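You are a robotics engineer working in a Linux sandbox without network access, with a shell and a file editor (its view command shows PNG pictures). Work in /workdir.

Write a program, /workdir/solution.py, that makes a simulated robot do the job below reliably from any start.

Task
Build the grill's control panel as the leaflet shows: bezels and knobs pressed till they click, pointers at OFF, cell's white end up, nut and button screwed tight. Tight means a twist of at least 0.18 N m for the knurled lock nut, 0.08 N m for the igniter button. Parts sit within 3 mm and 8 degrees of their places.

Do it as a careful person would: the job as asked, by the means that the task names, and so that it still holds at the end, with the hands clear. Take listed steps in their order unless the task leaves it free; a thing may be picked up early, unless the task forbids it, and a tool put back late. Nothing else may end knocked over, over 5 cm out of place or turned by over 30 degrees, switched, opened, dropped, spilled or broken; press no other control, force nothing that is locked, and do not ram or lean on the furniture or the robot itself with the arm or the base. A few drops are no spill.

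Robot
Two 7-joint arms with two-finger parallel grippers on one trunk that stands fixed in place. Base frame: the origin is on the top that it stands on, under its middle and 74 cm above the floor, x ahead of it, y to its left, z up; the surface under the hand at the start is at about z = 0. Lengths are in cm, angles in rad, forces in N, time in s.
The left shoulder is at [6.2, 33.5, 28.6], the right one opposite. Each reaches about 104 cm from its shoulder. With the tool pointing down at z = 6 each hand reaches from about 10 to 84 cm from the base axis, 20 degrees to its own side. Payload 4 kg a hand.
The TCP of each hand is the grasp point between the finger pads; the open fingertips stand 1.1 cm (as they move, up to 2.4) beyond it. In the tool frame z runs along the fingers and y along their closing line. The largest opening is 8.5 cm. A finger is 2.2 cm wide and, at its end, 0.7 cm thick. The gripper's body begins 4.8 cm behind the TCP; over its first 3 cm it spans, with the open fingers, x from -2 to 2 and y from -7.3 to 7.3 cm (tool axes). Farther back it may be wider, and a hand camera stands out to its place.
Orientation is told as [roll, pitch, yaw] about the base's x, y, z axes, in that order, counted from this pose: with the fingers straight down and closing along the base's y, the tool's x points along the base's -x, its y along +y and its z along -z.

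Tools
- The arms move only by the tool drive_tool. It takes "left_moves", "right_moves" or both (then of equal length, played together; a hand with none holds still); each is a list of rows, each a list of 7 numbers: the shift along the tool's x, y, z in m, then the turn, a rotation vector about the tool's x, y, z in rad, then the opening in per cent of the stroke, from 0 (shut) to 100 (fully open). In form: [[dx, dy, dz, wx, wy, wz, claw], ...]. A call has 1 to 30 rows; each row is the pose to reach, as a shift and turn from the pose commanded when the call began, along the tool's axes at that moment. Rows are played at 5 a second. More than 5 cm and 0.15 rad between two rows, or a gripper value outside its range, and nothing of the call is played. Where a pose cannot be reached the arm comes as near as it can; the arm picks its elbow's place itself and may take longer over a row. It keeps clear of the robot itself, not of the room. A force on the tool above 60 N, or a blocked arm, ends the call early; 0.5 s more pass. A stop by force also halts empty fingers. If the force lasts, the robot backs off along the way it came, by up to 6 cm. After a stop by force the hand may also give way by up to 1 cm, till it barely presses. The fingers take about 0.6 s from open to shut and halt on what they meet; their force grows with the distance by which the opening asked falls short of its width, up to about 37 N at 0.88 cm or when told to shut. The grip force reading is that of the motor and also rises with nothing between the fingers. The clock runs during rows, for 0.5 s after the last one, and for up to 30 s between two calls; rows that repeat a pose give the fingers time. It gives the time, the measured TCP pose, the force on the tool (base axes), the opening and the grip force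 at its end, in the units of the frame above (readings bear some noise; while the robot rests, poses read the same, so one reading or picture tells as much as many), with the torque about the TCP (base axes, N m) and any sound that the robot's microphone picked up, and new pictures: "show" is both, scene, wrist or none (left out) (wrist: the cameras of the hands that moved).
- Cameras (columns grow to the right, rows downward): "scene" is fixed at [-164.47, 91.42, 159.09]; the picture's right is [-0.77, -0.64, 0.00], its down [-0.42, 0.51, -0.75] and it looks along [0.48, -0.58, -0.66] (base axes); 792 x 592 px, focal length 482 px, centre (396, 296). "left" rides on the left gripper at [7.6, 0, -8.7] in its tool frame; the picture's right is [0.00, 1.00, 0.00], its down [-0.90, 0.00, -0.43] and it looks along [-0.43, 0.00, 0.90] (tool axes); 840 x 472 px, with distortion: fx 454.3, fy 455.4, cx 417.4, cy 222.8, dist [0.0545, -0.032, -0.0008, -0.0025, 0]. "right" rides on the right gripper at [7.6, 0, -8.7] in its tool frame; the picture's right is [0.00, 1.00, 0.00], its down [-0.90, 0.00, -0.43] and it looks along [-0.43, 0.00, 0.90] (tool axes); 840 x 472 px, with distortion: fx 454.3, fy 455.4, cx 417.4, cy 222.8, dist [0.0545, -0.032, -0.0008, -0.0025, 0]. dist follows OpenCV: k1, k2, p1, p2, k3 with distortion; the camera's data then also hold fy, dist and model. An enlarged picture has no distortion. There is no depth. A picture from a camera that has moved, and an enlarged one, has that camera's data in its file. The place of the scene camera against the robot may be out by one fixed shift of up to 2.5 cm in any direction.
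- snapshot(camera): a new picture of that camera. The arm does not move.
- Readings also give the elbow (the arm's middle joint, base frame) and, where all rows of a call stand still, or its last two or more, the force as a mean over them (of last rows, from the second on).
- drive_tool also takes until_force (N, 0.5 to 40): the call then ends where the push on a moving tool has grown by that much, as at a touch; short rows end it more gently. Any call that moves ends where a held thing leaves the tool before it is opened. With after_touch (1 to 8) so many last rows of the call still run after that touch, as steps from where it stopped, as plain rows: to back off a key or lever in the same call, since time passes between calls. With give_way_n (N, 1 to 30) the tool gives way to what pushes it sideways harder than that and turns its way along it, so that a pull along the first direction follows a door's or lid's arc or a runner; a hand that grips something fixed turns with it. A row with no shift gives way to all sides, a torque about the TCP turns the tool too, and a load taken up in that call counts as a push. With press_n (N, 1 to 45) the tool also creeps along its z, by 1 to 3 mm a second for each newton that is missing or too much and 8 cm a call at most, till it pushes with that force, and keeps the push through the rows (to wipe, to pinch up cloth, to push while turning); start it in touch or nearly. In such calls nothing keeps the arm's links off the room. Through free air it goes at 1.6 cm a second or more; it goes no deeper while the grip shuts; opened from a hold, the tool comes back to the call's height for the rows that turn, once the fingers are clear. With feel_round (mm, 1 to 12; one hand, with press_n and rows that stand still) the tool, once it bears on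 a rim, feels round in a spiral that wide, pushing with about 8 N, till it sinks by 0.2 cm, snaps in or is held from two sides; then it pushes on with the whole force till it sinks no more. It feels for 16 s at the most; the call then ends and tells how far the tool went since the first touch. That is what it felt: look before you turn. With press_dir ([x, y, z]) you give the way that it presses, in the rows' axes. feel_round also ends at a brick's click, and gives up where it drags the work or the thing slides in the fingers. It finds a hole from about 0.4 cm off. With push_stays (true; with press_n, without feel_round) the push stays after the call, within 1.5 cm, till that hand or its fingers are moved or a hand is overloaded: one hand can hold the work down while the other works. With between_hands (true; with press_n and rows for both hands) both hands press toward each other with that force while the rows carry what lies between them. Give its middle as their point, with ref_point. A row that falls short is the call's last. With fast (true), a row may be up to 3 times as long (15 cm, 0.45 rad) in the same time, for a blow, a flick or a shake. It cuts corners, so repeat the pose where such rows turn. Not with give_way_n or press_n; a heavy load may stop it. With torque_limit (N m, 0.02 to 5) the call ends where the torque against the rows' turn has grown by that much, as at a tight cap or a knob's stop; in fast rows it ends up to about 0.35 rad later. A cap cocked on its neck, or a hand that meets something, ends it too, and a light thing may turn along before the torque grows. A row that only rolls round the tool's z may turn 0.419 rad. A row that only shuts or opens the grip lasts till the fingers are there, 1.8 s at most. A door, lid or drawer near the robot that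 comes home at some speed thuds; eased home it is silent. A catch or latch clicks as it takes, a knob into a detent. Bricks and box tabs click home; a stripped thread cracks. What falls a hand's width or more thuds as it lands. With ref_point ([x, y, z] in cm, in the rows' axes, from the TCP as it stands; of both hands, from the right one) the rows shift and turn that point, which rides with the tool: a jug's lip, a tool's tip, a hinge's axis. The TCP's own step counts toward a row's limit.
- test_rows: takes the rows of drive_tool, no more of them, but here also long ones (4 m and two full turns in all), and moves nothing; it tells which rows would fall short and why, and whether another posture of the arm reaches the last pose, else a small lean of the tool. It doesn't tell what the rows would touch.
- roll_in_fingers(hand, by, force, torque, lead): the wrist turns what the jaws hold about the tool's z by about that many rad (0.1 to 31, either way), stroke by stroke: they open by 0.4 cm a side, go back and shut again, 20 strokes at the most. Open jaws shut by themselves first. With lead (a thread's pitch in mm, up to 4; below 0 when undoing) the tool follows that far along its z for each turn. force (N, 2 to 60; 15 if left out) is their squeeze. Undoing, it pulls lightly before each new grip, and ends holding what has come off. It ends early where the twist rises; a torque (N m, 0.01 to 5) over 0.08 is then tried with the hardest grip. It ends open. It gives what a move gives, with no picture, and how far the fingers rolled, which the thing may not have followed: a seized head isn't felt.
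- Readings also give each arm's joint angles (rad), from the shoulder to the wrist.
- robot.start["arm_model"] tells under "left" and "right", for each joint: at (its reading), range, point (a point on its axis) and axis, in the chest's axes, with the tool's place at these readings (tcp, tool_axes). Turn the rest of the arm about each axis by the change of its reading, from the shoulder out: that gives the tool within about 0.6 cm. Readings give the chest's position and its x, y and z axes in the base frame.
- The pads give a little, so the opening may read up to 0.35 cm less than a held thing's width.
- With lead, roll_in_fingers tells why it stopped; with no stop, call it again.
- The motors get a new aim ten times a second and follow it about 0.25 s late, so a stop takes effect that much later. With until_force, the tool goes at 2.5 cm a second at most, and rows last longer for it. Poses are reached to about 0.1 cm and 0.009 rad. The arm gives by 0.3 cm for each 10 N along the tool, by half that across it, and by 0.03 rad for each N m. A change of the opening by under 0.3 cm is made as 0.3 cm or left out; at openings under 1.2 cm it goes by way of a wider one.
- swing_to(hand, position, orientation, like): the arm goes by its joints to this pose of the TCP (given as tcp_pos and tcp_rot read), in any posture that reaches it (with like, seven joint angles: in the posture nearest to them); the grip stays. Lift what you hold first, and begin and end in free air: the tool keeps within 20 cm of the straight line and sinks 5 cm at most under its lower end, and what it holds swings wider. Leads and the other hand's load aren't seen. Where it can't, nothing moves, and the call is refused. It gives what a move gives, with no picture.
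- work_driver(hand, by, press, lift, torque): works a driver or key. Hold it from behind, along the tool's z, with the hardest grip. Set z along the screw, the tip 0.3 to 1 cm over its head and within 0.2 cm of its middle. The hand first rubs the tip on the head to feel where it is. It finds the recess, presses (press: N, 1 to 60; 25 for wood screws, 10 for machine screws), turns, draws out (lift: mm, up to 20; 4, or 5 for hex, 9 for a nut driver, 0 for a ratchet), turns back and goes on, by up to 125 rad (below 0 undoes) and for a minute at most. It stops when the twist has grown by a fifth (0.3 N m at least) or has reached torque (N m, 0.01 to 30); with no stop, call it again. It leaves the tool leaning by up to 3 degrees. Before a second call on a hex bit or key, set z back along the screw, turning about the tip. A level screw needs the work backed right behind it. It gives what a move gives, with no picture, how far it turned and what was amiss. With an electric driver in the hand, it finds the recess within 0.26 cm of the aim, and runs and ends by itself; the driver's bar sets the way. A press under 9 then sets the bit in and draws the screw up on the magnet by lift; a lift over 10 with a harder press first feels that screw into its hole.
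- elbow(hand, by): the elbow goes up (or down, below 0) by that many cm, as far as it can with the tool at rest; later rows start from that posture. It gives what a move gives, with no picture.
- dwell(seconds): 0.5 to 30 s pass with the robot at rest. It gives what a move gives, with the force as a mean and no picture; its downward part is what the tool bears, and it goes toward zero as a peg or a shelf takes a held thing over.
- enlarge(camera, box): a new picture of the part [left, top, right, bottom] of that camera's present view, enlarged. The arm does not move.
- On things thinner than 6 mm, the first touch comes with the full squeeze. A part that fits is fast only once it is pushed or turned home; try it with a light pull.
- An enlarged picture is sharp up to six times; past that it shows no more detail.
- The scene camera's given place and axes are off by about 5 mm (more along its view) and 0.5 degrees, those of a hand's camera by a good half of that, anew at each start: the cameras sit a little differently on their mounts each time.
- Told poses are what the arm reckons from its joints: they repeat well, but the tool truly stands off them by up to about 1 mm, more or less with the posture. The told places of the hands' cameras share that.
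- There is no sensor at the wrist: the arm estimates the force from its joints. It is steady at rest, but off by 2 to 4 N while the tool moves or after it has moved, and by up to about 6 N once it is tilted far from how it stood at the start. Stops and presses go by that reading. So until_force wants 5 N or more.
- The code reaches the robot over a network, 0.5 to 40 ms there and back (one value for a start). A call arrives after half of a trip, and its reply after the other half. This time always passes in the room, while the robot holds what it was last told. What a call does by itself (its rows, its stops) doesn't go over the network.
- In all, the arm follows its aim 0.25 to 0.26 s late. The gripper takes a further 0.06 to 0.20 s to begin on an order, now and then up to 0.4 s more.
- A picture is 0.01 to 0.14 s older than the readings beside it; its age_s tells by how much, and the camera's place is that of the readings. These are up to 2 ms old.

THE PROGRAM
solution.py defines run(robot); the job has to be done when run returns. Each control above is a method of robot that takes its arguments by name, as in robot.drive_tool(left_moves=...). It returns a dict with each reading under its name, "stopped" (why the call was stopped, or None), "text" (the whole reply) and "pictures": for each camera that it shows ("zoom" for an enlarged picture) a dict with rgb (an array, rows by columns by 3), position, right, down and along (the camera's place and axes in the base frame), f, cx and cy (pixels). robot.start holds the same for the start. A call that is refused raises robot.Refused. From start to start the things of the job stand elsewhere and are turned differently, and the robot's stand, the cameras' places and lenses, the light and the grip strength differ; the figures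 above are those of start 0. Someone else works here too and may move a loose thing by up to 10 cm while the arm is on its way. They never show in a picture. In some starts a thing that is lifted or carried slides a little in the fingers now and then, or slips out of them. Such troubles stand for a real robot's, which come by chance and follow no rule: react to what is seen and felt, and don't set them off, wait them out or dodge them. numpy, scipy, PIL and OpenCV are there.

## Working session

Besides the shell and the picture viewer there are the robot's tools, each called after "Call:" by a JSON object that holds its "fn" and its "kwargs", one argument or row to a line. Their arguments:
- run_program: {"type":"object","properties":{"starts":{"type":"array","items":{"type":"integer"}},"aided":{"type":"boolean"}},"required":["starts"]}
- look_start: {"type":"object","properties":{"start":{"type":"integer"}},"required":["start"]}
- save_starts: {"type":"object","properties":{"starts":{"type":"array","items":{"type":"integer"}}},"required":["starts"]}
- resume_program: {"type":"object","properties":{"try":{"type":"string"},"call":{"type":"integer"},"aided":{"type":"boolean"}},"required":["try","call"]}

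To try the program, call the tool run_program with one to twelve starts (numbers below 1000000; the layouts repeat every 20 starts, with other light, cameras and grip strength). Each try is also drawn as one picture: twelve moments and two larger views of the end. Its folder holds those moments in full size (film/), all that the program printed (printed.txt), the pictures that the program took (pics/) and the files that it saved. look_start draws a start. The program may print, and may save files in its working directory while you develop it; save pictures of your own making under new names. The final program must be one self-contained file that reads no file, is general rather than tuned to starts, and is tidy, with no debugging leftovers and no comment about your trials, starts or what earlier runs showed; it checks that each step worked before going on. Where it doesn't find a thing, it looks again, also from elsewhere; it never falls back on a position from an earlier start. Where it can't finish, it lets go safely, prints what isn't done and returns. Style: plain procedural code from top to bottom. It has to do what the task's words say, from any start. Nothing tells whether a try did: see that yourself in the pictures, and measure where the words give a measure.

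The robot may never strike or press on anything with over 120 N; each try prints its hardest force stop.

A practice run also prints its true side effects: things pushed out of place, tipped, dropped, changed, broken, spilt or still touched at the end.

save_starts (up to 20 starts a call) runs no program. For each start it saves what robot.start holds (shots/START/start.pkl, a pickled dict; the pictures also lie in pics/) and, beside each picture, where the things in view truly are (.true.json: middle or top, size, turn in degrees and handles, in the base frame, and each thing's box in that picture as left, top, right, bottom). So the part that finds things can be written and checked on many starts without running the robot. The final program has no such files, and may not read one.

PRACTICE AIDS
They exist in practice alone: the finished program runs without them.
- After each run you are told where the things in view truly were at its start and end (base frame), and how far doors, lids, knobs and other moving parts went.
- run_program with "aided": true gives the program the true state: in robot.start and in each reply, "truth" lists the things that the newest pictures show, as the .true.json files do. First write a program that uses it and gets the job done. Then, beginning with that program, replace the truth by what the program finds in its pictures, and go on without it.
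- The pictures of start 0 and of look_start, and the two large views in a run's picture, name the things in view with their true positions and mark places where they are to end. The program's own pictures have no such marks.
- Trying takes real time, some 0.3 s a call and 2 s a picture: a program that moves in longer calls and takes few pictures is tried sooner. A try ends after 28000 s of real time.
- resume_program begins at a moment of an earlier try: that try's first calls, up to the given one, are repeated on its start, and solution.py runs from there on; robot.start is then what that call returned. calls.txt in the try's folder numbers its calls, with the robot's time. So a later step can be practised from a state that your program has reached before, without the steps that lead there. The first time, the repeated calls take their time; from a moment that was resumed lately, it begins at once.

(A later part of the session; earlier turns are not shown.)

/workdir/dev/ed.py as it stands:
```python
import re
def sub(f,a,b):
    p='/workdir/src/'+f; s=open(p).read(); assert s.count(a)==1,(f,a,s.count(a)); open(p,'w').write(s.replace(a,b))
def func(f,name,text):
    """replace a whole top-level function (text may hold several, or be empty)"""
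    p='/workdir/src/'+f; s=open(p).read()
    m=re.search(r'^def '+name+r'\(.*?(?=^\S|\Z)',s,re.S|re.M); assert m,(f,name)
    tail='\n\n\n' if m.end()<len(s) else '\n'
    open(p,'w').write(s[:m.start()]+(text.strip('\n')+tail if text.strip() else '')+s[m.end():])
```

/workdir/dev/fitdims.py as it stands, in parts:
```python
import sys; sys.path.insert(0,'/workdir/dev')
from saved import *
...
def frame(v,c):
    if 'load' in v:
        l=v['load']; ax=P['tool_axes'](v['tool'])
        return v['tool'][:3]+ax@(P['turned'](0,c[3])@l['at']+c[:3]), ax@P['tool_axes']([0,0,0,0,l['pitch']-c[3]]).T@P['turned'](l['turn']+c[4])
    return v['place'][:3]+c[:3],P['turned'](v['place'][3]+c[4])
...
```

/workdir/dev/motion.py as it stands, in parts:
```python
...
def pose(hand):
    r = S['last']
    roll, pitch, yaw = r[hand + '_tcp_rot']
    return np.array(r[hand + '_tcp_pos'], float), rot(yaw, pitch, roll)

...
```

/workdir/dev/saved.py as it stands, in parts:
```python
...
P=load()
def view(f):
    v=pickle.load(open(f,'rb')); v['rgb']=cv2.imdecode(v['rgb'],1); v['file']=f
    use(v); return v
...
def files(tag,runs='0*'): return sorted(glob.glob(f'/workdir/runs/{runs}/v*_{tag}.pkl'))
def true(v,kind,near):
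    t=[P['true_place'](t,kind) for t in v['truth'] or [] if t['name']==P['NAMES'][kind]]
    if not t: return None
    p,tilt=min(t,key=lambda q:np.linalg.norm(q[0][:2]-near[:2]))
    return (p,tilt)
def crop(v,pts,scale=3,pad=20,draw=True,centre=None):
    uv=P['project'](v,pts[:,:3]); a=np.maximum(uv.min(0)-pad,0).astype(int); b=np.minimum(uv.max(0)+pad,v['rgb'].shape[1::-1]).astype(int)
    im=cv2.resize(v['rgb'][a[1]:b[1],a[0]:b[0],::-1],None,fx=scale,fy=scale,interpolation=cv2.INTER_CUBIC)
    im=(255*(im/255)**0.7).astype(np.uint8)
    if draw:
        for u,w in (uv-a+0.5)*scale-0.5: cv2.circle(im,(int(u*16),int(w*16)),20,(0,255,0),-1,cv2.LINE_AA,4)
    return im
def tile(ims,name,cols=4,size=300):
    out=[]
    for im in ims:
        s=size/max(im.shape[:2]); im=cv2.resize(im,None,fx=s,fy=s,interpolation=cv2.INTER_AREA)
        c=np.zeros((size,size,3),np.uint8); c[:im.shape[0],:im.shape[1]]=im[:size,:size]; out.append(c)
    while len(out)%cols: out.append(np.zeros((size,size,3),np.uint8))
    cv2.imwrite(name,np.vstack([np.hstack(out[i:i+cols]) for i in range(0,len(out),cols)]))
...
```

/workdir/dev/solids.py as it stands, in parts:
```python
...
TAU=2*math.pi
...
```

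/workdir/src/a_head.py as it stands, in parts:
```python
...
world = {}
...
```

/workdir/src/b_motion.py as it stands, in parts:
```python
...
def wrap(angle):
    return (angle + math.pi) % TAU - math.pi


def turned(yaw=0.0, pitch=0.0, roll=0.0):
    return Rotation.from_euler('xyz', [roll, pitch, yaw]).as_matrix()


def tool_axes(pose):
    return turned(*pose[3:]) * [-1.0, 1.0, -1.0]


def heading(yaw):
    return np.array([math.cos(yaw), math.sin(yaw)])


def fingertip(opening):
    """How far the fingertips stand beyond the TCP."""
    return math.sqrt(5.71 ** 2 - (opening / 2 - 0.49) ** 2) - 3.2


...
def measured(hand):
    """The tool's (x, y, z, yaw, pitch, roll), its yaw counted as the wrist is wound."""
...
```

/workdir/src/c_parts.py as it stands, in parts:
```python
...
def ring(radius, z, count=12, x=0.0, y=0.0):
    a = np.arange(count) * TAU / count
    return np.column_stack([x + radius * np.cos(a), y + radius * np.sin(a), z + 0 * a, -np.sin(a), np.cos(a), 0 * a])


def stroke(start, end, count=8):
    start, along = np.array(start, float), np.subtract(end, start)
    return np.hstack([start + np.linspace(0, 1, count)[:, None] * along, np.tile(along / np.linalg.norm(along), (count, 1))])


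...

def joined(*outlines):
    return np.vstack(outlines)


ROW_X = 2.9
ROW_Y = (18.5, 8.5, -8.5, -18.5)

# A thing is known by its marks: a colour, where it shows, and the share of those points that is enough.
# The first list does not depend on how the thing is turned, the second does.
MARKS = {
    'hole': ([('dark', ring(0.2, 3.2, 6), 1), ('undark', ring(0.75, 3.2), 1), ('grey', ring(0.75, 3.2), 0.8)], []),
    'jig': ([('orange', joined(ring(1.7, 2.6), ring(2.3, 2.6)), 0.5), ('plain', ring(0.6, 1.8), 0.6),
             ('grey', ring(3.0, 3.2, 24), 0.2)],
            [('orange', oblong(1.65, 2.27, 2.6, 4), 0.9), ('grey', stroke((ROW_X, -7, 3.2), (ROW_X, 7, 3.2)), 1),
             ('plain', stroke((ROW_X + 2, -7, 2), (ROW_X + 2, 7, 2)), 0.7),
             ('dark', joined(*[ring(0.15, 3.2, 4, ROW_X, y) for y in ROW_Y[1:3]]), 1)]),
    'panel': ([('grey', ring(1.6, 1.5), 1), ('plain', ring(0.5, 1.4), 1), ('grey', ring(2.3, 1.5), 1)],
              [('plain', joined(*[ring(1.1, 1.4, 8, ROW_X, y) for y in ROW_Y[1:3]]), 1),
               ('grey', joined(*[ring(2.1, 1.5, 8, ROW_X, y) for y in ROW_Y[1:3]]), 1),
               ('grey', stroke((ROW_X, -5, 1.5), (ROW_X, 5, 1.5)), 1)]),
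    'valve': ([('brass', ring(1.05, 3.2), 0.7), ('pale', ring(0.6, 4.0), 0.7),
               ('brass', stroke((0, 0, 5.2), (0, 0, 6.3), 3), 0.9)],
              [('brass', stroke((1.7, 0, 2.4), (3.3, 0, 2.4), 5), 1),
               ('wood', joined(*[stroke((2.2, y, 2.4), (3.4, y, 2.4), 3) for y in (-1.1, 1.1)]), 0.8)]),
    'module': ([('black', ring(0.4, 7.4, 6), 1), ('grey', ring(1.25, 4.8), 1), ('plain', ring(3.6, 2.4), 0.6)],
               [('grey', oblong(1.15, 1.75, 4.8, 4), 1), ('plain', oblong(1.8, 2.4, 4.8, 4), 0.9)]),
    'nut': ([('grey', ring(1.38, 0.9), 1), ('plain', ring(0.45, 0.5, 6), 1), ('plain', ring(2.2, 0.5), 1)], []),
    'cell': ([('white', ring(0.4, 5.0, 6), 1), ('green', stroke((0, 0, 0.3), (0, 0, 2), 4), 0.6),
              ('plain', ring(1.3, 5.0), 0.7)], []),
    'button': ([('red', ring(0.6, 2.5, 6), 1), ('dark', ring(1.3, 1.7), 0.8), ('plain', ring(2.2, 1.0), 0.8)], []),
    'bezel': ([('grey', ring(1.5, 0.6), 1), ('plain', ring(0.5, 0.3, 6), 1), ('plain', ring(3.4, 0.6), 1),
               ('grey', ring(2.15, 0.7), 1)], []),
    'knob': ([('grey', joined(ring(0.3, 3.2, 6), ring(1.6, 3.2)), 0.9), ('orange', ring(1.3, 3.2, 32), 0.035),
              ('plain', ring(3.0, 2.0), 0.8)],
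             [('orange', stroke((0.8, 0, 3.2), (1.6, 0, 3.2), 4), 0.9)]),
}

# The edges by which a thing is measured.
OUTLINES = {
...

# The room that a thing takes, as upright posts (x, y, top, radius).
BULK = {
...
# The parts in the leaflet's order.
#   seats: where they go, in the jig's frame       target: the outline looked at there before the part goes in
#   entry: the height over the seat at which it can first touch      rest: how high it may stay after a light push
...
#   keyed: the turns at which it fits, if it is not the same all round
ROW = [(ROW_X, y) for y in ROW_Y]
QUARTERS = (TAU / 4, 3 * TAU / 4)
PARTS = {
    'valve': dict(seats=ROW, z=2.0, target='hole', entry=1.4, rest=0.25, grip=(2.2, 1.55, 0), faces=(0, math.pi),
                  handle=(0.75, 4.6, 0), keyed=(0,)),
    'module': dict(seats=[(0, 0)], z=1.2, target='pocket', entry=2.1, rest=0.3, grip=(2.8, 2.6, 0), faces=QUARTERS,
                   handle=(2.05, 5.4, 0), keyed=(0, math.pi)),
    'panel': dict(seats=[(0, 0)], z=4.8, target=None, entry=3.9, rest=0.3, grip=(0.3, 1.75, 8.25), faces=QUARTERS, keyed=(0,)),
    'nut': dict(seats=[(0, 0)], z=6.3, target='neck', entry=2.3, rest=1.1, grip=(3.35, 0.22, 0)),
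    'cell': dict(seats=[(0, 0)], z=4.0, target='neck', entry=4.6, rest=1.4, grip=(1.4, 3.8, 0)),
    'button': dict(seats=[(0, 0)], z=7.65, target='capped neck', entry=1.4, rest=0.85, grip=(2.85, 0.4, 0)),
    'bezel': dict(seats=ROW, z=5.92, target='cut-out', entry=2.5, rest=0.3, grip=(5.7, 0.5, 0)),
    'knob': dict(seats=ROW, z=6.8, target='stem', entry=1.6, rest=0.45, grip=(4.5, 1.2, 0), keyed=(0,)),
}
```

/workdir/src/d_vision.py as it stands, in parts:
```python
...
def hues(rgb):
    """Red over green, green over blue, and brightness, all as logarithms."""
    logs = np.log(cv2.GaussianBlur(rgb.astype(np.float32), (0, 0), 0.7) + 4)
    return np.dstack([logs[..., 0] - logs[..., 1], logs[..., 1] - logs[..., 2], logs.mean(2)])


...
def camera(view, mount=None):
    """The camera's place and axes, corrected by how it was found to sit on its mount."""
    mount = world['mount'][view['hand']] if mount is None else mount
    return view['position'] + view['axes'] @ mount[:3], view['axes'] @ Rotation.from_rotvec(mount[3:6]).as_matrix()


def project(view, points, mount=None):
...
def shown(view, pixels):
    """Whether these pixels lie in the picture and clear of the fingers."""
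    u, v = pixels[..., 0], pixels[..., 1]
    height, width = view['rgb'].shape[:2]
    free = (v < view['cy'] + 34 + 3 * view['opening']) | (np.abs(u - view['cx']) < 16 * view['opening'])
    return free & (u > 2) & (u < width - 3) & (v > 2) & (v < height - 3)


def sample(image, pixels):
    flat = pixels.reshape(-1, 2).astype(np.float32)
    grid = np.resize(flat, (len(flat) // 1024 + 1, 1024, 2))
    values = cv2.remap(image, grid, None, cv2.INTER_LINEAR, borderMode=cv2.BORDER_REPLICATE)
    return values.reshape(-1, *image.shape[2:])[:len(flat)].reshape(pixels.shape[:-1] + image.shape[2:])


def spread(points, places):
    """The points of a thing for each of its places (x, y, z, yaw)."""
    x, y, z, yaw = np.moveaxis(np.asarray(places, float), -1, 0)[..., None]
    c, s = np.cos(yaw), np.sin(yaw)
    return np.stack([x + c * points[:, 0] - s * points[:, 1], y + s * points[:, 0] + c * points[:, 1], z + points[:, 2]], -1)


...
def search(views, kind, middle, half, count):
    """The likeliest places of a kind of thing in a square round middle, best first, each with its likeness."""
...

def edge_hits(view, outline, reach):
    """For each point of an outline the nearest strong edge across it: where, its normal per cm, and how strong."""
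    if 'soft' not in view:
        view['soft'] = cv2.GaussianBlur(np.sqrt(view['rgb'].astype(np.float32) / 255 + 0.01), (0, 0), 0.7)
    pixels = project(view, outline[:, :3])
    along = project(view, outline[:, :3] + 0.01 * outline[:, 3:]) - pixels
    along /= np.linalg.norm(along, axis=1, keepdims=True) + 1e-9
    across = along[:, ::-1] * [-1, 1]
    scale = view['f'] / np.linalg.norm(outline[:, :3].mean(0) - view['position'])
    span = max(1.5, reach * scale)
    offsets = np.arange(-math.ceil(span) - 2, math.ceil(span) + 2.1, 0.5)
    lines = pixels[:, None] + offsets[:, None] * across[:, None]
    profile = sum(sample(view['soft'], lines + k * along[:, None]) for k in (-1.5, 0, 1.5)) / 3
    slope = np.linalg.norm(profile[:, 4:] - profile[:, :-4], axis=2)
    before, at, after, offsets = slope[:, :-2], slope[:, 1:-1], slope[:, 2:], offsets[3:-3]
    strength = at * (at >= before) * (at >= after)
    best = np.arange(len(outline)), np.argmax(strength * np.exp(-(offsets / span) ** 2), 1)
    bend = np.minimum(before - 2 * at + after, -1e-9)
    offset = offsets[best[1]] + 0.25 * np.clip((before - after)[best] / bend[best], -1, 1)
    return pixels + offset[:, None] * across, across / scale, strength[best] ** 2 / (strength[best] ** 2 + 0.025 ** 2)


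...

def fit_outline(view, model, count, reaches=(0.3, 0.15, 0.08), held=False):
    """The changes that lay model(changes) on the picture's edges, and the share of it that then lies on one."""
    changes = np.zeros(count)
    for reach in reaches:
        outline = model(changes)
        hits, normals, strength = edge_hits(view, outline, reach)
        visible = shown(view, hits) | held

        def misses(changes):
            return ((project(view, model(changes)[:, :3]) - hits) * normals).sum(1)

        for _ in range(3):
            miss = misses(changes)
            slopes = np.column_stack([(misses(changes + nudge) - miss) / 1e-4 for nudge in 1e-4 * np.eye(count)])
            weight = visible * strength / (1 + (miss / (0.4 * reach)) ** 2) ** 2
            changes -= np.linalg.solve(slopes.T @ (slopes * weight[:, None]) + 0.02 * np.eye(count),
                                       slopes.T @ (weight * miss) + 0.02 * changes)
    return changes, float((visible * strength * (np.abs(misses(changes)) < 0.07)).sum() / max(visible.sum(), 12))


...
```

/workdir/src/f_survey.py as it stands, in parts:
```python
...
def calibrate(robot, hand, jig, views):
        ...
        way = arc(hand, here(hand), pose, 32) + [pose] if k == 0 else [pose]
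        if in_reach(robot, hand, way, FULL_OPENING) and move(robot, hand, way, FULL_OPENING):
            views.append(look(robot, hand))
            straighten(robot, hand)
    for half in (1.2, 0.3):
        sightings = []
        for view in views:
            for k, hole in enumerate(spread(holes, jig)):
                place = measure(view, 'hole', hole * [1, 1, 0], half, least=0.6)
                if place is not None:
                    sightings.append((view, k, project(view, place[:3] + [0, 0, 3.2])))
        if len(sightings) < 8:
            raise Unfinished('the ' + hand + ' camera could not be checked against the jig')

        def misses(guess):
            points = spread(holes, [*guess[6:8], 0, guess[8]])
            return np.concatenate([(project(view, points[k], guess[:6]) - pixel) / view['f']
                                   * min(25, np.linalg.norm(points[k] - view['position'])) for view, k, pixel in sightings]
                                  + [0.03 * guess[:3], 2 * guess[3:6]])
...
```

View /tmp/t.png

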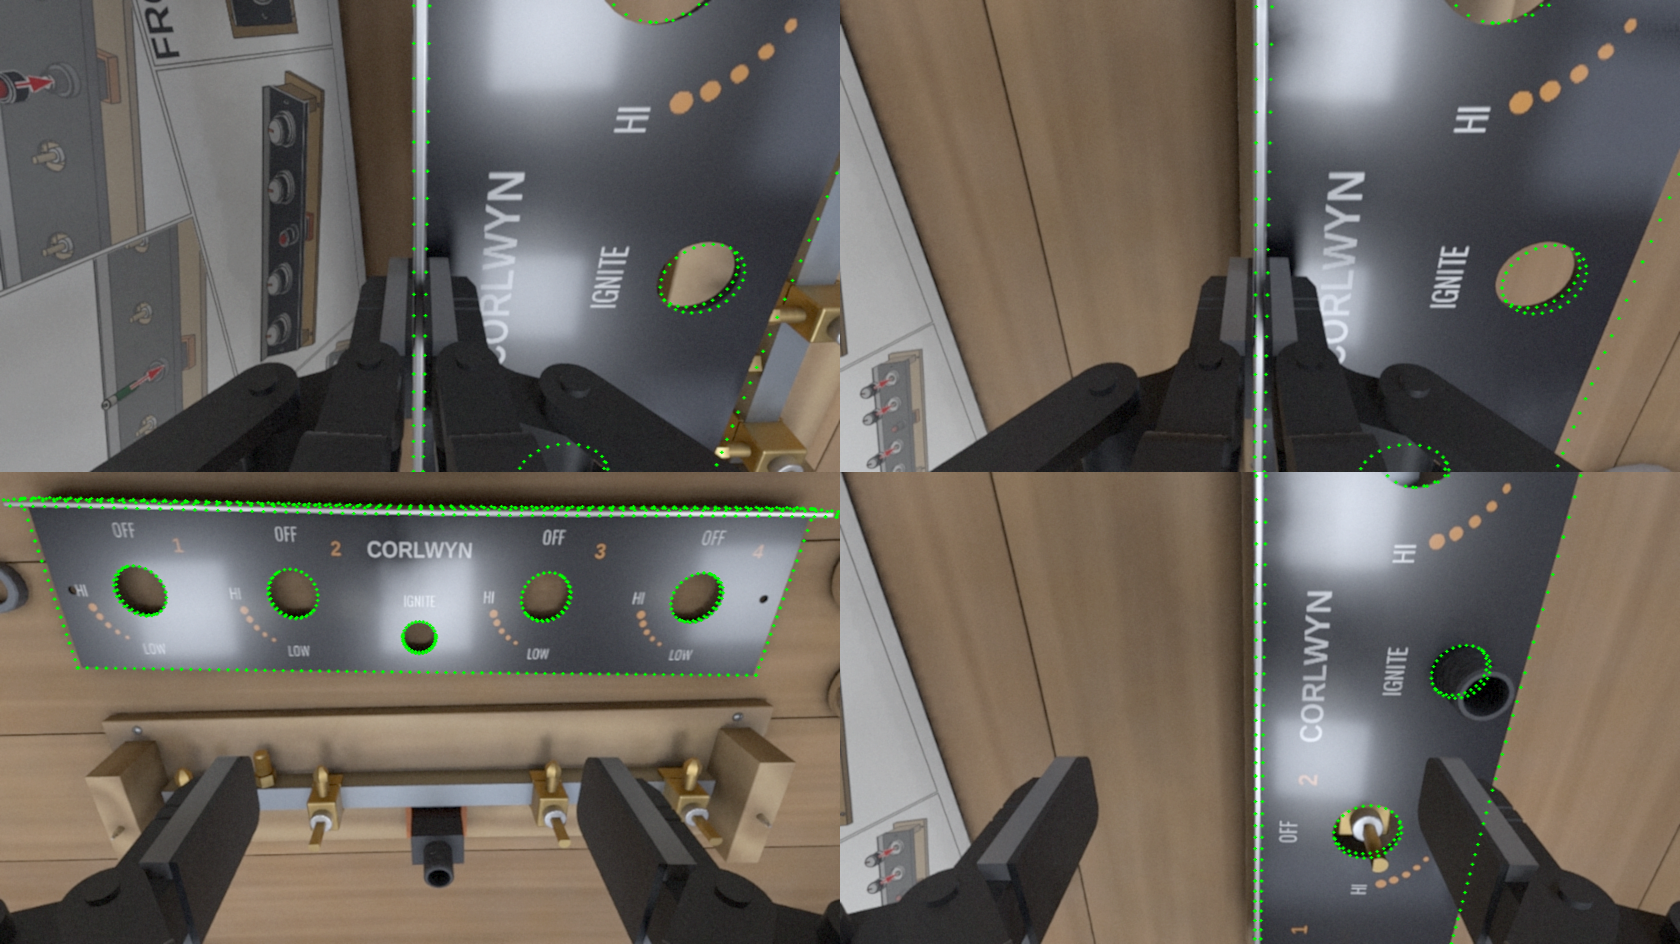

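```bash
cd /workdir && cat > /tmp/e.py <<'E'
import sys,re; sys.path.insert(0,'/workdir/dev')
from ed import *
s=open('/workdir/src/c_parts.py').read()
a=s.index('# The edges by which a thing is measured.'); b=s.index('# The room that a thing takes')
s=s[:a]+'''# The shapes by whose edges things are measured.
SHAPES = {
    'hole': [solid(None, 3.19, 3.2, 0.45)],
    'jig': [solid('grey', 1.2, 3.2, (1.0, 20.6), at=(ROW_X, 0, 0)), solid('orange', 1.2, 2.6, (1.85, 2.5)),
            solid(None, 1.2, 2.6, (1.45, 2.05))] + [solid(None, 1.9, 3.2, 0.45, at=(x, y, 0)) for x, y in ROW],
    'panel': [solid('grey', 1.2, 1.5, (5.5, 24.4), at=(ROW_X, 0, 0)), solid('grey', 1.2, 3.3, (0.15, 24.4), at=(8.25, 0, 0)),
              solid(None, 1.2, 1.5, 1.17)] + [solid(None, 1.2, 1.5, 1.65, at=(x, y, 0)) for x, y in ROW],
    'valve': [solid('brass', 0, 1.2, (0.15, 1.08), at=(x, 0, 0)) for x in (-1.17, 1.17)]
             + [solid('brass', 1.2, 3.36, (1.32, 1.08)), solid('pale', 3.36, 4.11, 0.76), solid('brass', 4.11, 6.4, 0.39)]
             + [solid('brass', *piece, at=(0, 0, 2.27), axes=turned(0, TAU / 4))
                for piece in ((1.32, 2.65, 0.44), (2.65, 3.25, 0.49), (3.25, 3.75, 0.49, 0.19))],
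    'module': [solid('grey', 0, 4.73, (1.39, 2.0)), solid('grey', 4.73, 7.36, 1.05), solid(None, 2.8, 7.36, 0.81)],
    'nut': [solid('grey', 0, 0.97, 1.67), solid(None, 0, 0.97, 1.11)],
    'cell': [solid('green', 0, 3.64, 0.69), solid('white', 3.64, 4.83, 0.69), solid('white', 4.83, 5.0, 0.23)],
    'button': [solid('dark', 0, 1.7, 1.4), solid('dark', 1.7, 1.95, 1.4, 1.23), solid('red', 1.95, 2.33, 0.93)],
    'bezel': [solid('grey', 0, 0.33, 1.6), solid('grey', 0.33, 1.28, 2.86, 2.57), solid(None, 0.7, 1.28, 2.15, 2.5),
              solid(None, 0, 0.7, 1.09)],
    'knob': [solid('grey', 0, 0.87, 2.24, 2.2), solid('dark', 0.87, 2.41, 2.2), solid('grey', 2.41, 3.14, 2.08, 1.84)],
}

'''+s[b:]
s=s.replace('ROW = [(ROW_X, y) for y in ROW_Y]\n','')
s=s.replace('ROW_Y = (18.5, 8.5, -8.5, -18.5)\n','ROW_Y = (18.5, 8.5, -8.5, -18.5)\nROW = [(ROW_X, y) for y in ROW_Y]\n')
s=s.replace('''def joined(*outlines):
    return np.vstack(outlines)
''','''def joined(*outlines):
    return np.vstack(outlines)


def solid(colour, bottom, top, size, top_size=None, at=(0, 0, 0), axes=np.eye(3)):
    """A round piece where the size is a radius, a block where it is two half widths; without a colour, a hollow."""
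    return colour, bottom, top, np.atleast_1d(size), np.atleast_1d(top_size or size), np.array(at), axes


def material(shape, points):
    """For each point the number of the piece that it lies in, or 0."""
    found = np.zeros(points.shape[:-1], int)
    for number, (colour, bottom, top, size, top_size, at, axes) in enumerate(shape, 1):
        local = (points - at) @ axes
        up = (local[..., 2:] - bottom) / (top - bottom)
        across = np.abs(local[..., :2]) if len(size) == 2 else np.linalg.norm(local[..., :2], axis=-1, keepdims=True)
        found[((up > 0) & (up < 1) & (across < size + up * (top_size - size))).all(-1)] = number if colour else 0
    return found


def edges_of(shape, eye):
    """The edges of a shape, hidden ones included, with the sides of its round pieces as they show from the eye."""
    edges = []
    for _, bottom, top, size, top_size, at, axes in shape:
        if len(size) == 2:
            corners = np.array([(-1, -1), (-1, 1), (1, 1), (1, -1)])
            lines = [((*size * a, z), (*size * b, z)) for a, b in zip(corners, np.roll(corners, 1, 0)) for z in (bottom, top)]
            rings = []
        else:
            x, y, z = (eye - at) @ axes
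            graze = math.acos(np.clip((size + (top_size - size) * (z - bottom) / (top - bottom))[0] / math.hypot(x, y), -1, 1))
            corners, lines = [heading(math.atan2(y, x) + side * graze) for side in (-1, 1)], []
            rings = [ring(radius, z, int(8 + 16 * radius)) for radius, z in ((size[0], bottom), (top_size[0], top))]
        lines += [((*size * corner, bottom), (*top_size * corner, top)) for corner in corners]
        piece = joined(*rings, *[stroke(a, b, int(2 + min(math.dist(a, b) / 0.3, 70)))[1:-1] for a, b in lines])
        edges.append(np.hstack([piece[:, :3] @ axes.T + at, piece[:, 3:] @ axes.T]))
    return np.vstack(edges)
''')
s=s.replace("target='hole'","on='jig'").replace("target='pocket'","on='jig'").replace("target=None","on=None").replace("target='neck'","on='module'").replace("target='capped neck'","on='module'").replace("target='cut-out'","on='panel'").replace("target='stem'","on='valve'")
s=s.replace("target: the outline looked at there before the part goes in","on: the thing that they go on")
open('/workdir/src/c_parts.py','w').write(s)

sub('b_motion.py','''def heading(yaw):''','''def frame(origin, axes):
    """Origins and axes as 4 by 4 matrices."""
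    matrix = np.zeros((*np.shape(axes)[:-2], 4, 4))
    matrix[..., :3, :3], matrix[..., :3, 3], matrix[..., 3, 3] = axes, origin, 1
    return matrix


def place_frame(place):
    return frame(place[:3], turned(place[3]))


def tool_frame(pose):
    return frame(pose[:3], tool_axes(pose))


def out_of(matrix, points):
    return points @ np.swapaxes(matrix[..., :3, :3], -1, -2) + matrix[..., None, :3, 3]


def into(matrix, points):
    return (points - matrix[:3, 3]) @ matrix[:3, :3]


def heading(yaw):''')

func('d_vision.py','moved','')
func('d_vision.py','fit_outline','')
func('d_vision.py','measure','')
func('d_vision.py','edge_hits','''
def softened(view):
    if 'soft' not in view:
        view['soft'] = cv2.GaussianBlur(np.sqrt(view['rgb'].astype(np.float32) / 255 + 0.01), (0, 0), 0.7)
    return view['soft']


def sharpness(slope):
    return slope ** 2 / (slope ** 2 + 0.025 ** 2)


def edge_hits(view, pixels, across, span):
    """For each pixel the nearest strong edge within span pixels across its outline, and how sharp that is."""
    offsets = np.arange(-math.ceil(span) - 2, math.ceil(span) + 2.1, 0.5)
    lines = pixels[:, None] + offsets[:, None] * across[:, None]
    profile = sum(sample(softened(view), lines + k * across[:, None, ::-1] * [-1, 1]) for k in (-1.5, 0, 1.5)) / 3
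    slope = np.linalg.norm(profile[:, 4:] - profile[:, :-4], axis=2)
    before, at, after, offsets = slope[:, :-2], slope[:, 1:-1], slope[:, 2:], offsets[3:-3]
    peaks = at * (at >= before) * (at >= after)
    best = np.arange(len(pixels)), np.argmax(peaks * np.exp(-(offsets / span) ** 2), 1)
    bend = np.minimum(before - 2 * at + after, -1e-9)
    offset = offsets[best[1]] + 0.25 * np.clip((before - after)[best] / bend[best], -1, 1)
    return pixels + offset[:, None] * across, sharpness(peaks[best])


def visible_edges(view, kind, where, without=None):
    """The edges of a thing in the frame `where` that neither it, the fingers nor the built things hide."""
    eye, tip = camera(view)[0], fingertip(view['opening'])
    edges = edges_of(SHAPES[kind], into(where, eye))
    points = out_of(where, edges[:, :3])
    rays = (eye - points) / np.linalg.norm(eye - points, axis=1, keepdims=True)
    way = points[:, None] + (0.06 + 0.03 * np.arange(50) ** 1.45)[:, None] * rays[:, None]
    fingers = [solid('dark', tip - 9, tip, (1.15, 2.0), at=(0, side * (view['opening'] / 2 + 1.97), 0)) for side in (-1, 1)]
    hiders = [(SHAPES[kind], where), (fingers, tool_frame(view['tool']))]
    hiders += [(SHAPES[thing['kind']], place_frame(thing['place'])) for thing in world['things']
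               if thing['built'] and thing is not without and thing['kind'] != kind]
    clear = shown(view, project(view, points)) | (np.abs(into(hiders[1][1], points)[:, 1]) < view['opening'] / 2 + 0.1)
    clear &= (np.abs(project(view, points) - [420, 236]) < [415, 231]).all(1)
    for shape, at in hiders:
        clear[clear] = ~material(shape, into(at, way[clear])).any(1)
    return edges[clear]


def trials(*halves):
    """A lattice of changes (shift, turn) with these half widths."""
    steps = (0.1, 0.1, 0.1, 0.05, 0.05, 0.05)
    axes = [np.arange(-round(half / step), round(half / step) + 1) * step for half, step in zip(halves, steps)]
    return np.stack(np.meshgrid(*axes, indexing='ij'), -1).reshape(-1, 6)


def fit_edges(view, edges, where, pivot, changes, doubt):
    """Lays the edges on the picture, starting with the best of these changes about the pivot.

    Gives the thing's frame and the share of its edges that the picture then bears out."""
    def changed(changes):
        return pivot @ frame(changes[..., :3], Rotation.from_rotvec(changes[..., 3:]).as_matrix()) @ np.linalg.inv(pivot) @ where

    def pixels(changes, along=0.0):
        return project(view, out_of(changed(changes), edges[:, :3] + along * edges[:, 3:]))

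    def normals(change):
        along = pixels(change, 0.01) - pixels(change)
        return along[:, ::-1] * [-1, 1] / (np.linalg.norm(along, axis=1, keepdims=True) + 1e-9)

    if len(edges) < 12:
        return where, 0.0
    scale = view['f'] / np.linalg.norm(out_of(where, edges[:, :3]).mean(0) - view['position'])
    aside, scores = max(1.2, 0.05 * scale) * normals(np.zeros(6)), []
    for some in np.array_split(changes, len(changes) // 400 + 1):
        at = pixels(some)
        slope = np.linalg.norm(sample(softened(view), at + aside) - sample(softened(view), at - aside), axis=-1)
        scores += list((slope / (slope + 0.08)).mean(1))
    change, stiffness = changes[np.argmax(scores)].copy(), np.diag((0.15 / (np.array(doubt) + 1e-4)) ** 2)
    for reach in (0.13, 0.1, 0.07):
        across = normals(change)
        hits, sharp = edge_hits(view, pixels(change), across, max(1.5, reach * scale))
        for _ in range(3):
            miss, *nudged = ((pixels(change + 1e-4 * np.eye(7, 6, -1)) - hits) * across).sum(-1) / scale
            slopes = (np.array(nudged) - miss) / 1e-4
            weight = sharp / (1 + (miss / (0.5 * reach)) ** 2) ** 2
            change -= np.linalg.solve(slopes * weight @ slopes.T + stiffness, slopes @ (weight * miss) + stiffness @ change)
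    return changed(change), float((sharp * (np.abs(miss) < max(0.05, 1 / scale))).mean())


def pointer_turn(view, where):
    """How far a knob's pointer stands from the x axis of this frame, or None if it does not show."""
    turns = np.arange(-180, 180) * TAU / 360
    strips = [joined(*[stroke((0.65, y, 3.19), (1.65, y, 3.19)) for y in ys]) for ys in ((-0.1, 0, 0.1), (-0.27, 0.27))]
    a, b, _ = np.moveaxis(hues(view['rgb']) - world['wood'][view['hand']], 2, 0)
    pointer, flanks = (sample(1.3 * a + 0.3 * b, project(view, out_of(where, spread(strip, np.outer(turns, [0, 0, 0, 1])))))
                       for strip in strips)
    contrast = pointer.mean(1) - flanks.mean(1)
    near = wrap(turns - turns[contrast.argmax()])
    weights = np.maximum(contrast - 0.5 * contrast.max(), 0) * (np.abs(near) < 0.3)
    view['pointer'] = contrast.max()  # dev
    return wrap(turns[contrast.argmax()] + weights @ near / weights.sum()) if contrast.max() > 0.08 else None


def place_of(where):
    return np.array([*where[:3, 3], math.atan2(where[1, 0], where[0, 0])])


def measure(view, kind, guess, half):
    """The exact place of the thing that one close view shows near guess, or None."""
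    likeness, place = (search([view], kind, guess, half, 1) + [(0.0, guess)])[0]
    if likeness < 0.3:
        place = guess
    where, half, turn = place_frame(place), 0.6 if likeness > 0.6 else half, 0.15 * ('faces' in PARTS[kind])
    where, share = fit_edges(view, visible_edges(view, kind, where), where, where, trials(half, half, 0, 0, 0, turn),
                             (2, 2, 0, 0, 0, 2 * turn))
    place, turn = place_of(where), pointer_turn(view, where) if kind == 'knob' else 0.0
    view['last'] = (likeness, share)  # dev
    return place + [0, 0, 0, turn] if share + 0.2 * likeness > 0.4 and turn is not None else None
''')
sub('f_survey.py','''                place = measure(view, 'hole', hole * [1, 1, 0], half, least=0.6)
                if place is not None:
                    sightings.append((view, k, project(view, place[:3] + [0, 0, 3.2])))''','''                for likeness, place in search([view], 'hole', hole * [1, 1, 0], half, 1):
                    where = place_frame(place)
                    where, share = fit_edges(view, ring(0.45, 3.2, 24), where, where, trials(0.1, 0.1, 0, 0, 0, 0), (1, 1, 0, 0, 0, 0))
                    if likeness > 0.6 and share > 0.3:
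                        sightings.append((view, k, project(view, where[:3, 3] + [0, 0, 3.2])))''')
sub('c_parts.py',"    'hole': [solid(None, 3.19, 3.2, 0.45)],\n","")
E
python3 /tmp/e.py && cat > dev/t_sight.py <<'E'
import sys,time; sys.path.insert(0,'/workdir/dev')
from saved import *
P['world']['things']=[]
runs=sys.argv[1]
for k in sys.argv[2:] or ['valve','module','panel','nut','cell','button','bezel','knob']:
    E=[];S=[];t0=time.time()
    for f in files('sight_'+k,runs):
        v=view(f); t=true(v,k,v['guess']); p=P['measure'](v,k,v['guess'],2.1)
        there=t is not None and np.linalg.norm(t[0][:2]-v['guess'][:2])<2.5 and t[1]<10
        if p is None or not there:
            print('  ',f[14:],'there',there,'found',p is not None,np.round(v['last'],2)); continue
        e=p-t[0]; e[3]=P['wrap'](e[3]*2)/2 if k=='module' else P['wrap'](e[3])*('keyed' in P['PARTS'][k])
        E.append(e); S.append((*v['last'],v.get('pointer',0)))
        if np.abs(e[:2]).max()>0.2 or abs(e[3])>0.05: print('  ',f[14:],e.round(2),np.round(v['last'],2))
    E=np.array(E); print(k,len(E),'rms',np.sqrt((E**2).mean(0)).round(3),'min like/share/ptr',np.min(S,0).round(2),'med',np.median(S,0).round(2),'%.2fs'%((time.time()-t0)/len(E)))
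E
python3 dev/t_sight.py '0*'
```

```text
   019_start1/v013_sight_valve.pkl [ 0.01 -0.07 -0.   -3.13] [0.98 0.62]
   019_start3/v016_sight_valve.pkl there False found True [0.67 0.31]
   019_start3/v017_sight_valve.pkl there False found True [0.65 0.33]
   019_start3/v018_sight_valve.pkl there False found True [0.76 0.3 ]
   019_start3/v019_sight_valve.pkl there False found True [0.7  0.32]
   019_start3/v020_sight_valve.pkl there False found True [0.7  0.27]
   019_start3/v021_sight_valve.pkl there False found True [0.54 0.37]
   019_start3/v022_sight_valve.pkl there False found False [0.76 0.25]
   019_start3/v023_sight_valve.pkl there False found True [0.72 0.27]
   019_start7/v016_sight_valve.pkl [ 0.05 -0.    0.   -0.65] [0.98 0.49]
   020_start6/v001_sight_valve.pkl [ 0.09  0.04 -0.    3.13] [0.98 0.59]
   020_start8/v001_sight_valve.pkl [ 0.03 -0.02 -0.   -3.12] [0.98 0.61]
valve 52 rms [0.056 0.055 0.    0.756] min like/share/ptr [0.95 0.49 0.  ] med [0.99 0.65 0.  ] 0.08s
module 11 rms [0.043 0.06  0.    0.008] min like/share/ptr [0.86 0.71 0.  ] med [1.  0.8 0. ] 0.06s
   019_start2/v028_sight_panel.pkl there False found False [0.   0.25]
   019_start5/v033_sight_panel.pkl [-0.23  0.03 -0.05  0.  ] [1.   0.64]
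panel 8 rms [0.085 0.07  0.05  0.006] min like/share/ptr [1.   0.54 0.  ] med [1.   0.61 0.  ] 0.20s
   019_start4/v030_sight_nut.pkl there False found False [0.   0.09]
nut 11 rms [0.072 0.053 0.    0.   ] min like/share/ptr [0.98 0.63 0.  ] med [1.   0.82 0.  ] 0.04s
cell 12 rms [0.087 0.027 0.    0.   ] min like/share/ptr [0.99 0.77 0.  ] med [0.99 0.85 0.  ] 0.04s
   019_start8/v036_sight_button.pkl there False found False [0.   0.18]
button 10 rms [0.04  0.071 0.05  0.   ] min like/share/ptr [0.99 0.72 0.  ] med [1.   0.76 0.  ] 0.04s
   019_start5/v066_sight_bezel.pkl there False found True [0.33 0.35]
   020_start8/v033_sight_bezel.pkl [ 0.1  -0.21 -0.05 -0.  ] [0.9 0.5]
bezel 35 rms [0.059 0.084 0.05  0.   ] min like/share/ptr [0.32 0.37 0.  ] med [1.  0.5 0. ] 0.04s
   020_start8/v021_sight_knob.pkl there True found False [0.73 0.25]
   020_start8/v022_sight_knob.pkl there False found False [0.83 0.21]
   020_start8/v027_sight_knob.pkl there False found False [0.9  0.21]
   020_start8/v028_sight_knob.pkl there False found False [0.91 0.22]
   020_start8/v030_sight_knob.pkl there False found False [0.   0.11]
   020_start8/v031_sight_knob.pkl there False found False [0.5 0.2]
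   020_start8/v032_sight_knob.pkl there False found False [0.  0.1]
knob 39 rms [0.045 0.065 0.    0.016] min like/share/ptr [0.79 0.5  0.24] med [0.95 0.74 0.72] 0.07s
```

```bash
cd /workdir && cat > dev/t_show.py <<'E'
import sys,time; sys.path.insert(0,'/workdir/dev')
from saved import *
P['world']['things']=[]
ims=[]
for f in sys.argv[1:]:
    v=view(glob.glob('/workdir/runs/'+f+'*')[0]); k=v['kind']; p=P['measure'](v,k,v['guess'],2.1)
    w=P['place_frame'](v['guess'] if p is None else p); e=P['visible_edges'](v,k,w)
    ims.append(crop(v,P['out_of'](w,e[:,:3]),scale=2,pad=45)); print(f,v['guess'].round(2),p if p is None else p.round(2),true(v,k,v['guess']))
tile(ims,'/tmp/t.png',cols=4,size=380)
E
python3 dev/t_show.py 019_start1/v013 019_start7/v016 020_start6/v001 020_start8/v001 019_start5/v066 020_start8/v033 020_start8/v021 019_start3/v018
```

```text
019_start1/v013 [ 7.87 22.75  0.    2.43] [ 7.87 22.81 -0.   -0.63] (array([ 7.85836261, 22.87782197,  0.        ,  2.49582083]), 0)
019_start7/v016 [19.65 41.64  0.    3.28] [19.64 41.54  0.    2.62] (array([19.59105538, 41.54624321,  0.        ,  3.2637657 ]), 0)
020_start6/v001 [27.61 25.13  0.    3.63] [27.55 25.21 -0.    0.48] (array([27.45953711, 25.16336588,  0.        ,  3.63028484]), 0)
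020_start8/v001 [11.68 10.83  0.    2.58] [11.75 10.84 -0.   -0.54] (array([11.71765772, 10.86409688,  0.        ,  2.58308729]), 0)
019_start5/v066 [57.03  1.45  0.    0.  ] [60.5   1.91  0.   -0.  ] (array([30.        , 12.5       ,  5.95      ,  0.29670597]), 0)
020_start8/v033 [ 28.   -33.57   0.     0.  ] [ 28.1  -33.71   0.    -0.  ] (array([ 28.        , -33.5       ,   0.05      ,   0.50614548]), 0)
020_start8/v021 [ 47.43 -40.16   0.     4.52] None (array([ 47.5       , -40.2       ,   0.        ,   4.45058959]), 0)
019_start3/v018 [ 7.36 -0.77  0.    5.25] [ 9.22 -2.39  0.    2.01] (array([ 5.94088901, -2.51058285, -2.1       ,  0.26179939]), 90)
```

View /tmp/t.png

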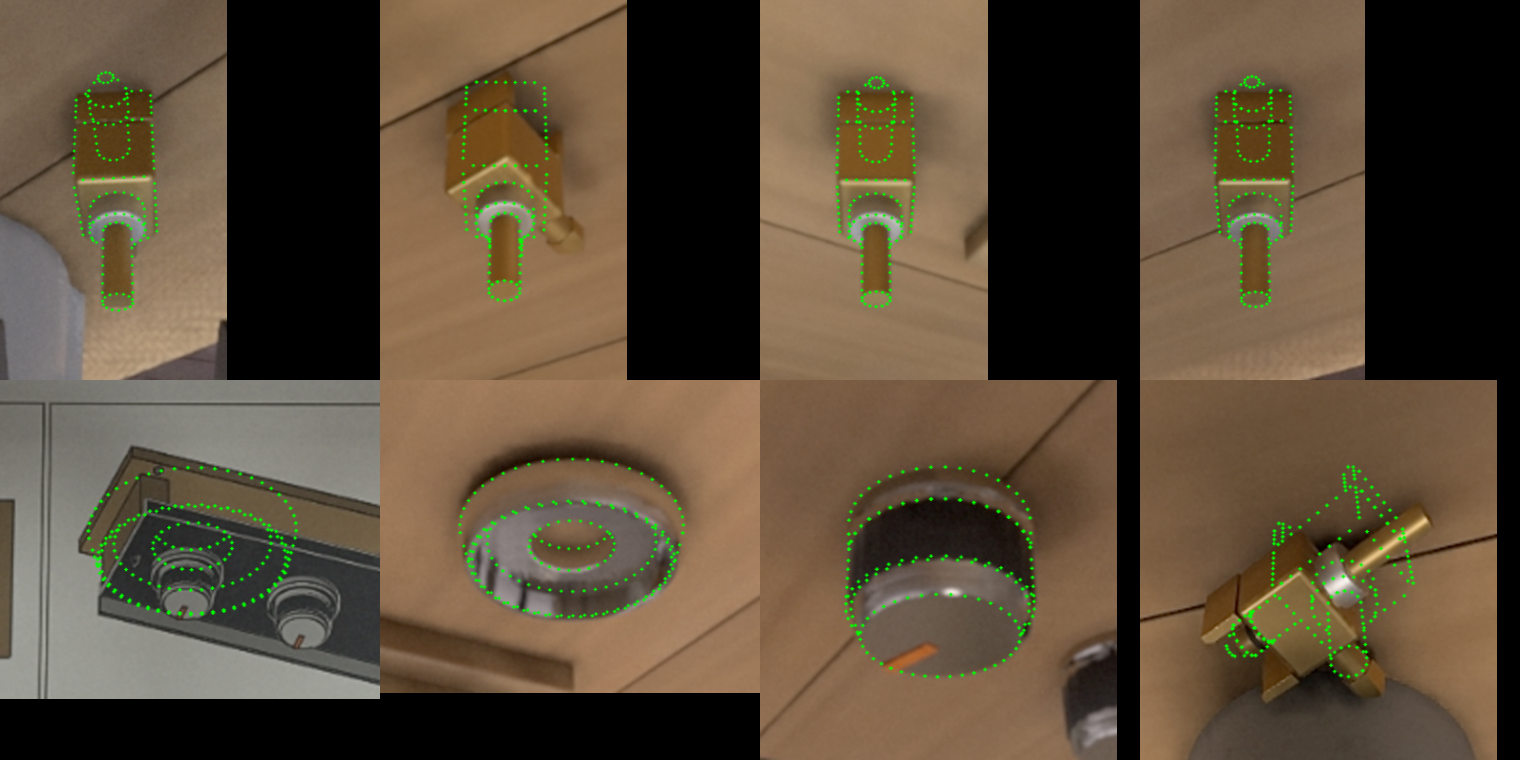

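```bash
cd /workdir && cat > /tmp/e.py <<'E'
import sys,re; sys.path.insert(0,'/workdir/dev')
from ed import *
func('d_vision.py','sharpness','')
func('d_vision.py','edge_hits','''
def edge_hits(view, pixels, across, span):
    """For each pixel the nearest strong edge within span pixels across its outline, and how clear an edge that is."""
    offsets, along = np.arange(-math.ceil(span) - 2, math.ceil(span) + 2.1, 0.5), across[:, None, ::-1] * [-1, 1]
    lines = [sample(softened(view), pixels[:, None] + offsets[:, None] * across[:, None] + k * along) for k in (-1.5, 0, 1.5)]
    profile = sum(lines) / 3
    slope = np.linalg.norm(profile[:, 4:] - profile[:, :-4], axis=2)
    before, at, after, offsets = slope[:, :-2], slope[:, 1:-1], slope[:, 2:], offsets[3:-3]
    peaks = at * (at >= before) * (at >= after)
    best = np.arange(len(pixels)), np.argmax(peaks * np.exp(-(offsets / span) ** 2), 1)
    bend = np.minimum(before - 2 * at + after, -1e-9)
    offset = offsets[best[1]] + 0.25 * np.clip((before - after)[best] / bend[best], -1, 1)
    askew = np.linalg.norm(lines[2] - lines[0], axis=2)[:, 3:-3][best]
    return pixels + offset[:, None] * across, peaks[best] ** 2 / (peaks[best] ** 2 + askew ** 2 + 0.02 ** 2)
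''')
func('d_vision.py','measure','''
def fit_place(view, kind, place, half, without=None):
    """The place within half of this one at which a thing's edges fit the picture best, and their share that does."""
    where, turn = place_frame(place), 0.25 * ('faces' in PARTS[kind])
    share, where = fit_edges(view, visible_edges(view, kind, where, without), where, where,
                             trials(half, half, 0, 0, 0, turn), (2, 2, 0, 0, 0, turn))
    share, where = fit_edges(view, visible_edges(view, kind, where, without), where, where,
                             np.zeros((1, 6)), (2, 2, 0, 0, 0, turn))
    turn = pointer_turn(view, where) if kind == 'knob' else 0.0
    return (0.0, place) if turn is None else (share, place_of(where) + [0, 0, 0, turn])


def measure(view, kind, guess, half):
    """The exact place of the thing that one close view shows near guess, or None."""
    likeness, place = (search([view], kind, guess, half, 1) + [(0.0, guess)])[0]
    starts = [guess] + [place + [0, 0, 0, turn] for turn in (np.arange(0, TAU, 0.5) if kind == 'valve' else [0])]
    share, place = max((fit_place(view, kind, start, 0.5 if 'faces' in PARTS[kind] else 1.2) for start in starts),
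                       key=lambda fit: fit[0])
    view['last'] = (likeness, share)  # dev
    return place if share > 0.36 else None
''')
sub('d_vision.py','        return where, 0.0\n','        return 0.0, where\n')
sub('d_vision.py','return changed(change), float((sharp * (np.abs(miss) < max(0.05, 1 / scale))).mean())','return float((sharp * (np.abs(miss) < max(0.05, 1 / scale))).mean()), changed(change)')
sub('d_vision.py',"Gives the thing's frame and the share of its edges that the picture then bears out.","Gives the share of the edges that the picture then bears out, and the thing's frame.")
sub('f_survey.py','where, share = fit_edges','share, where = fit_edges')
E
python3 /tmp/e.py && python3 dev/t_sight.py '0*'
```

```text
   019_start3/v016_sight_valve.pkl there False found False [0.67 0.17]
   019_start3/v017_sight_valve.pkl there False found False [0.65 0.3 ]
   019_start3/v018_sight_valve.pkl there False found False [0.76 0.19]
   019_start3/v019_sight_valve.pkl there False found False [0.7  0.27]
   019_start3/v020_sight_valve.pkl there False found False [0.7  0.23]
   019_start3/v021_sight_valve.pkl there False found False [0.54 0.28]
   019_start3/v022_sight_valve.pkl there False found False [0.76 0.22]
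   019_start3/v023_sight_valve.pkl there False found False [0.72 0.23]
   019_start4/v013_sight_valve.pkl [ 0.02 -0.08 -0.   -3.13] [0.95 0.75]
valve 52 rms [0.055 0.055 0.    0.434] min like/share/ptr [0.95 0.47 0.  ] med [0.99 0.59 0.  ] 0.73s
module 11 rms [0.043 0.06  0.    0.007] min like/share/ptr [0.86 0.69 0.  ] med [1.   0.79 0.  ] 0.09s
   019_start2/v028_sight_panel.pkl there False found False [0.   0.16]
panel 8 rms [0.078 0.07  0.05  0.005] min like/share/ptr [1.   0.53 0.  ] med [1.   0.69 0.  ] 0.31s
   019_start4/v030_sight_nut.pkl there False found False [0.   0.12]
nut 11 rms [0.072 0.053 0.    0.   ] min like/share/ptr [0.98 0.63 0.  ] med [1.   0.79 0.  ] 0.06s
cell 12 rms [0.086 0.027 0.    0.   ] min like/share/ptr [0.99 0.73 0.  ] med [0.99 0.8  0.  ] 0.06s
   019_start8/v036_sight_button.pkl there False found False [0.   0.16]
button 10 rms [0.039 0.071 0.05  0.   ] min like/share/ptr [0.99 0.68 0.  ] med [1.   0.75 0.  ] 0.07s
   019_start5/v066_sight_bezel.pkl there False found False [0.33 0.2 ]
   020_start8/v033_sight_bezel.pkl [ 0.1  -0.21 -0.05 -0.  ] [0.9  0.45]
bezel 35 rms [0.058 0.082 0.05  0.   ] min like/share/ptr [0.32 0.37 0.  ] med [1.   0.48 0.  ] 0.09s
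   020_start8/v022_sight_knob.pkl there False found False [0.83 0.  ]
   020_start8/v027_sight_knob.pkl there False found False [0.9 0. ]
   020_start8/v028_sight_knob.pkl there False found False [0.91 0.  ]
   020_start8/v030_sight_knob.pkl there False found False [0. 0.]
   020_start8/v031_sight_knob.pkl there False found False [0.5  0.15]
   020_start8/v032_sight_knob.pkl there False found False [0.   0.07]
knob 40 rms [0.045 0.065 0.    0.016] min like/share/ptr [0.73 0.48 0.2 ] med [0.95 0.71 0.72] 0.12s
```

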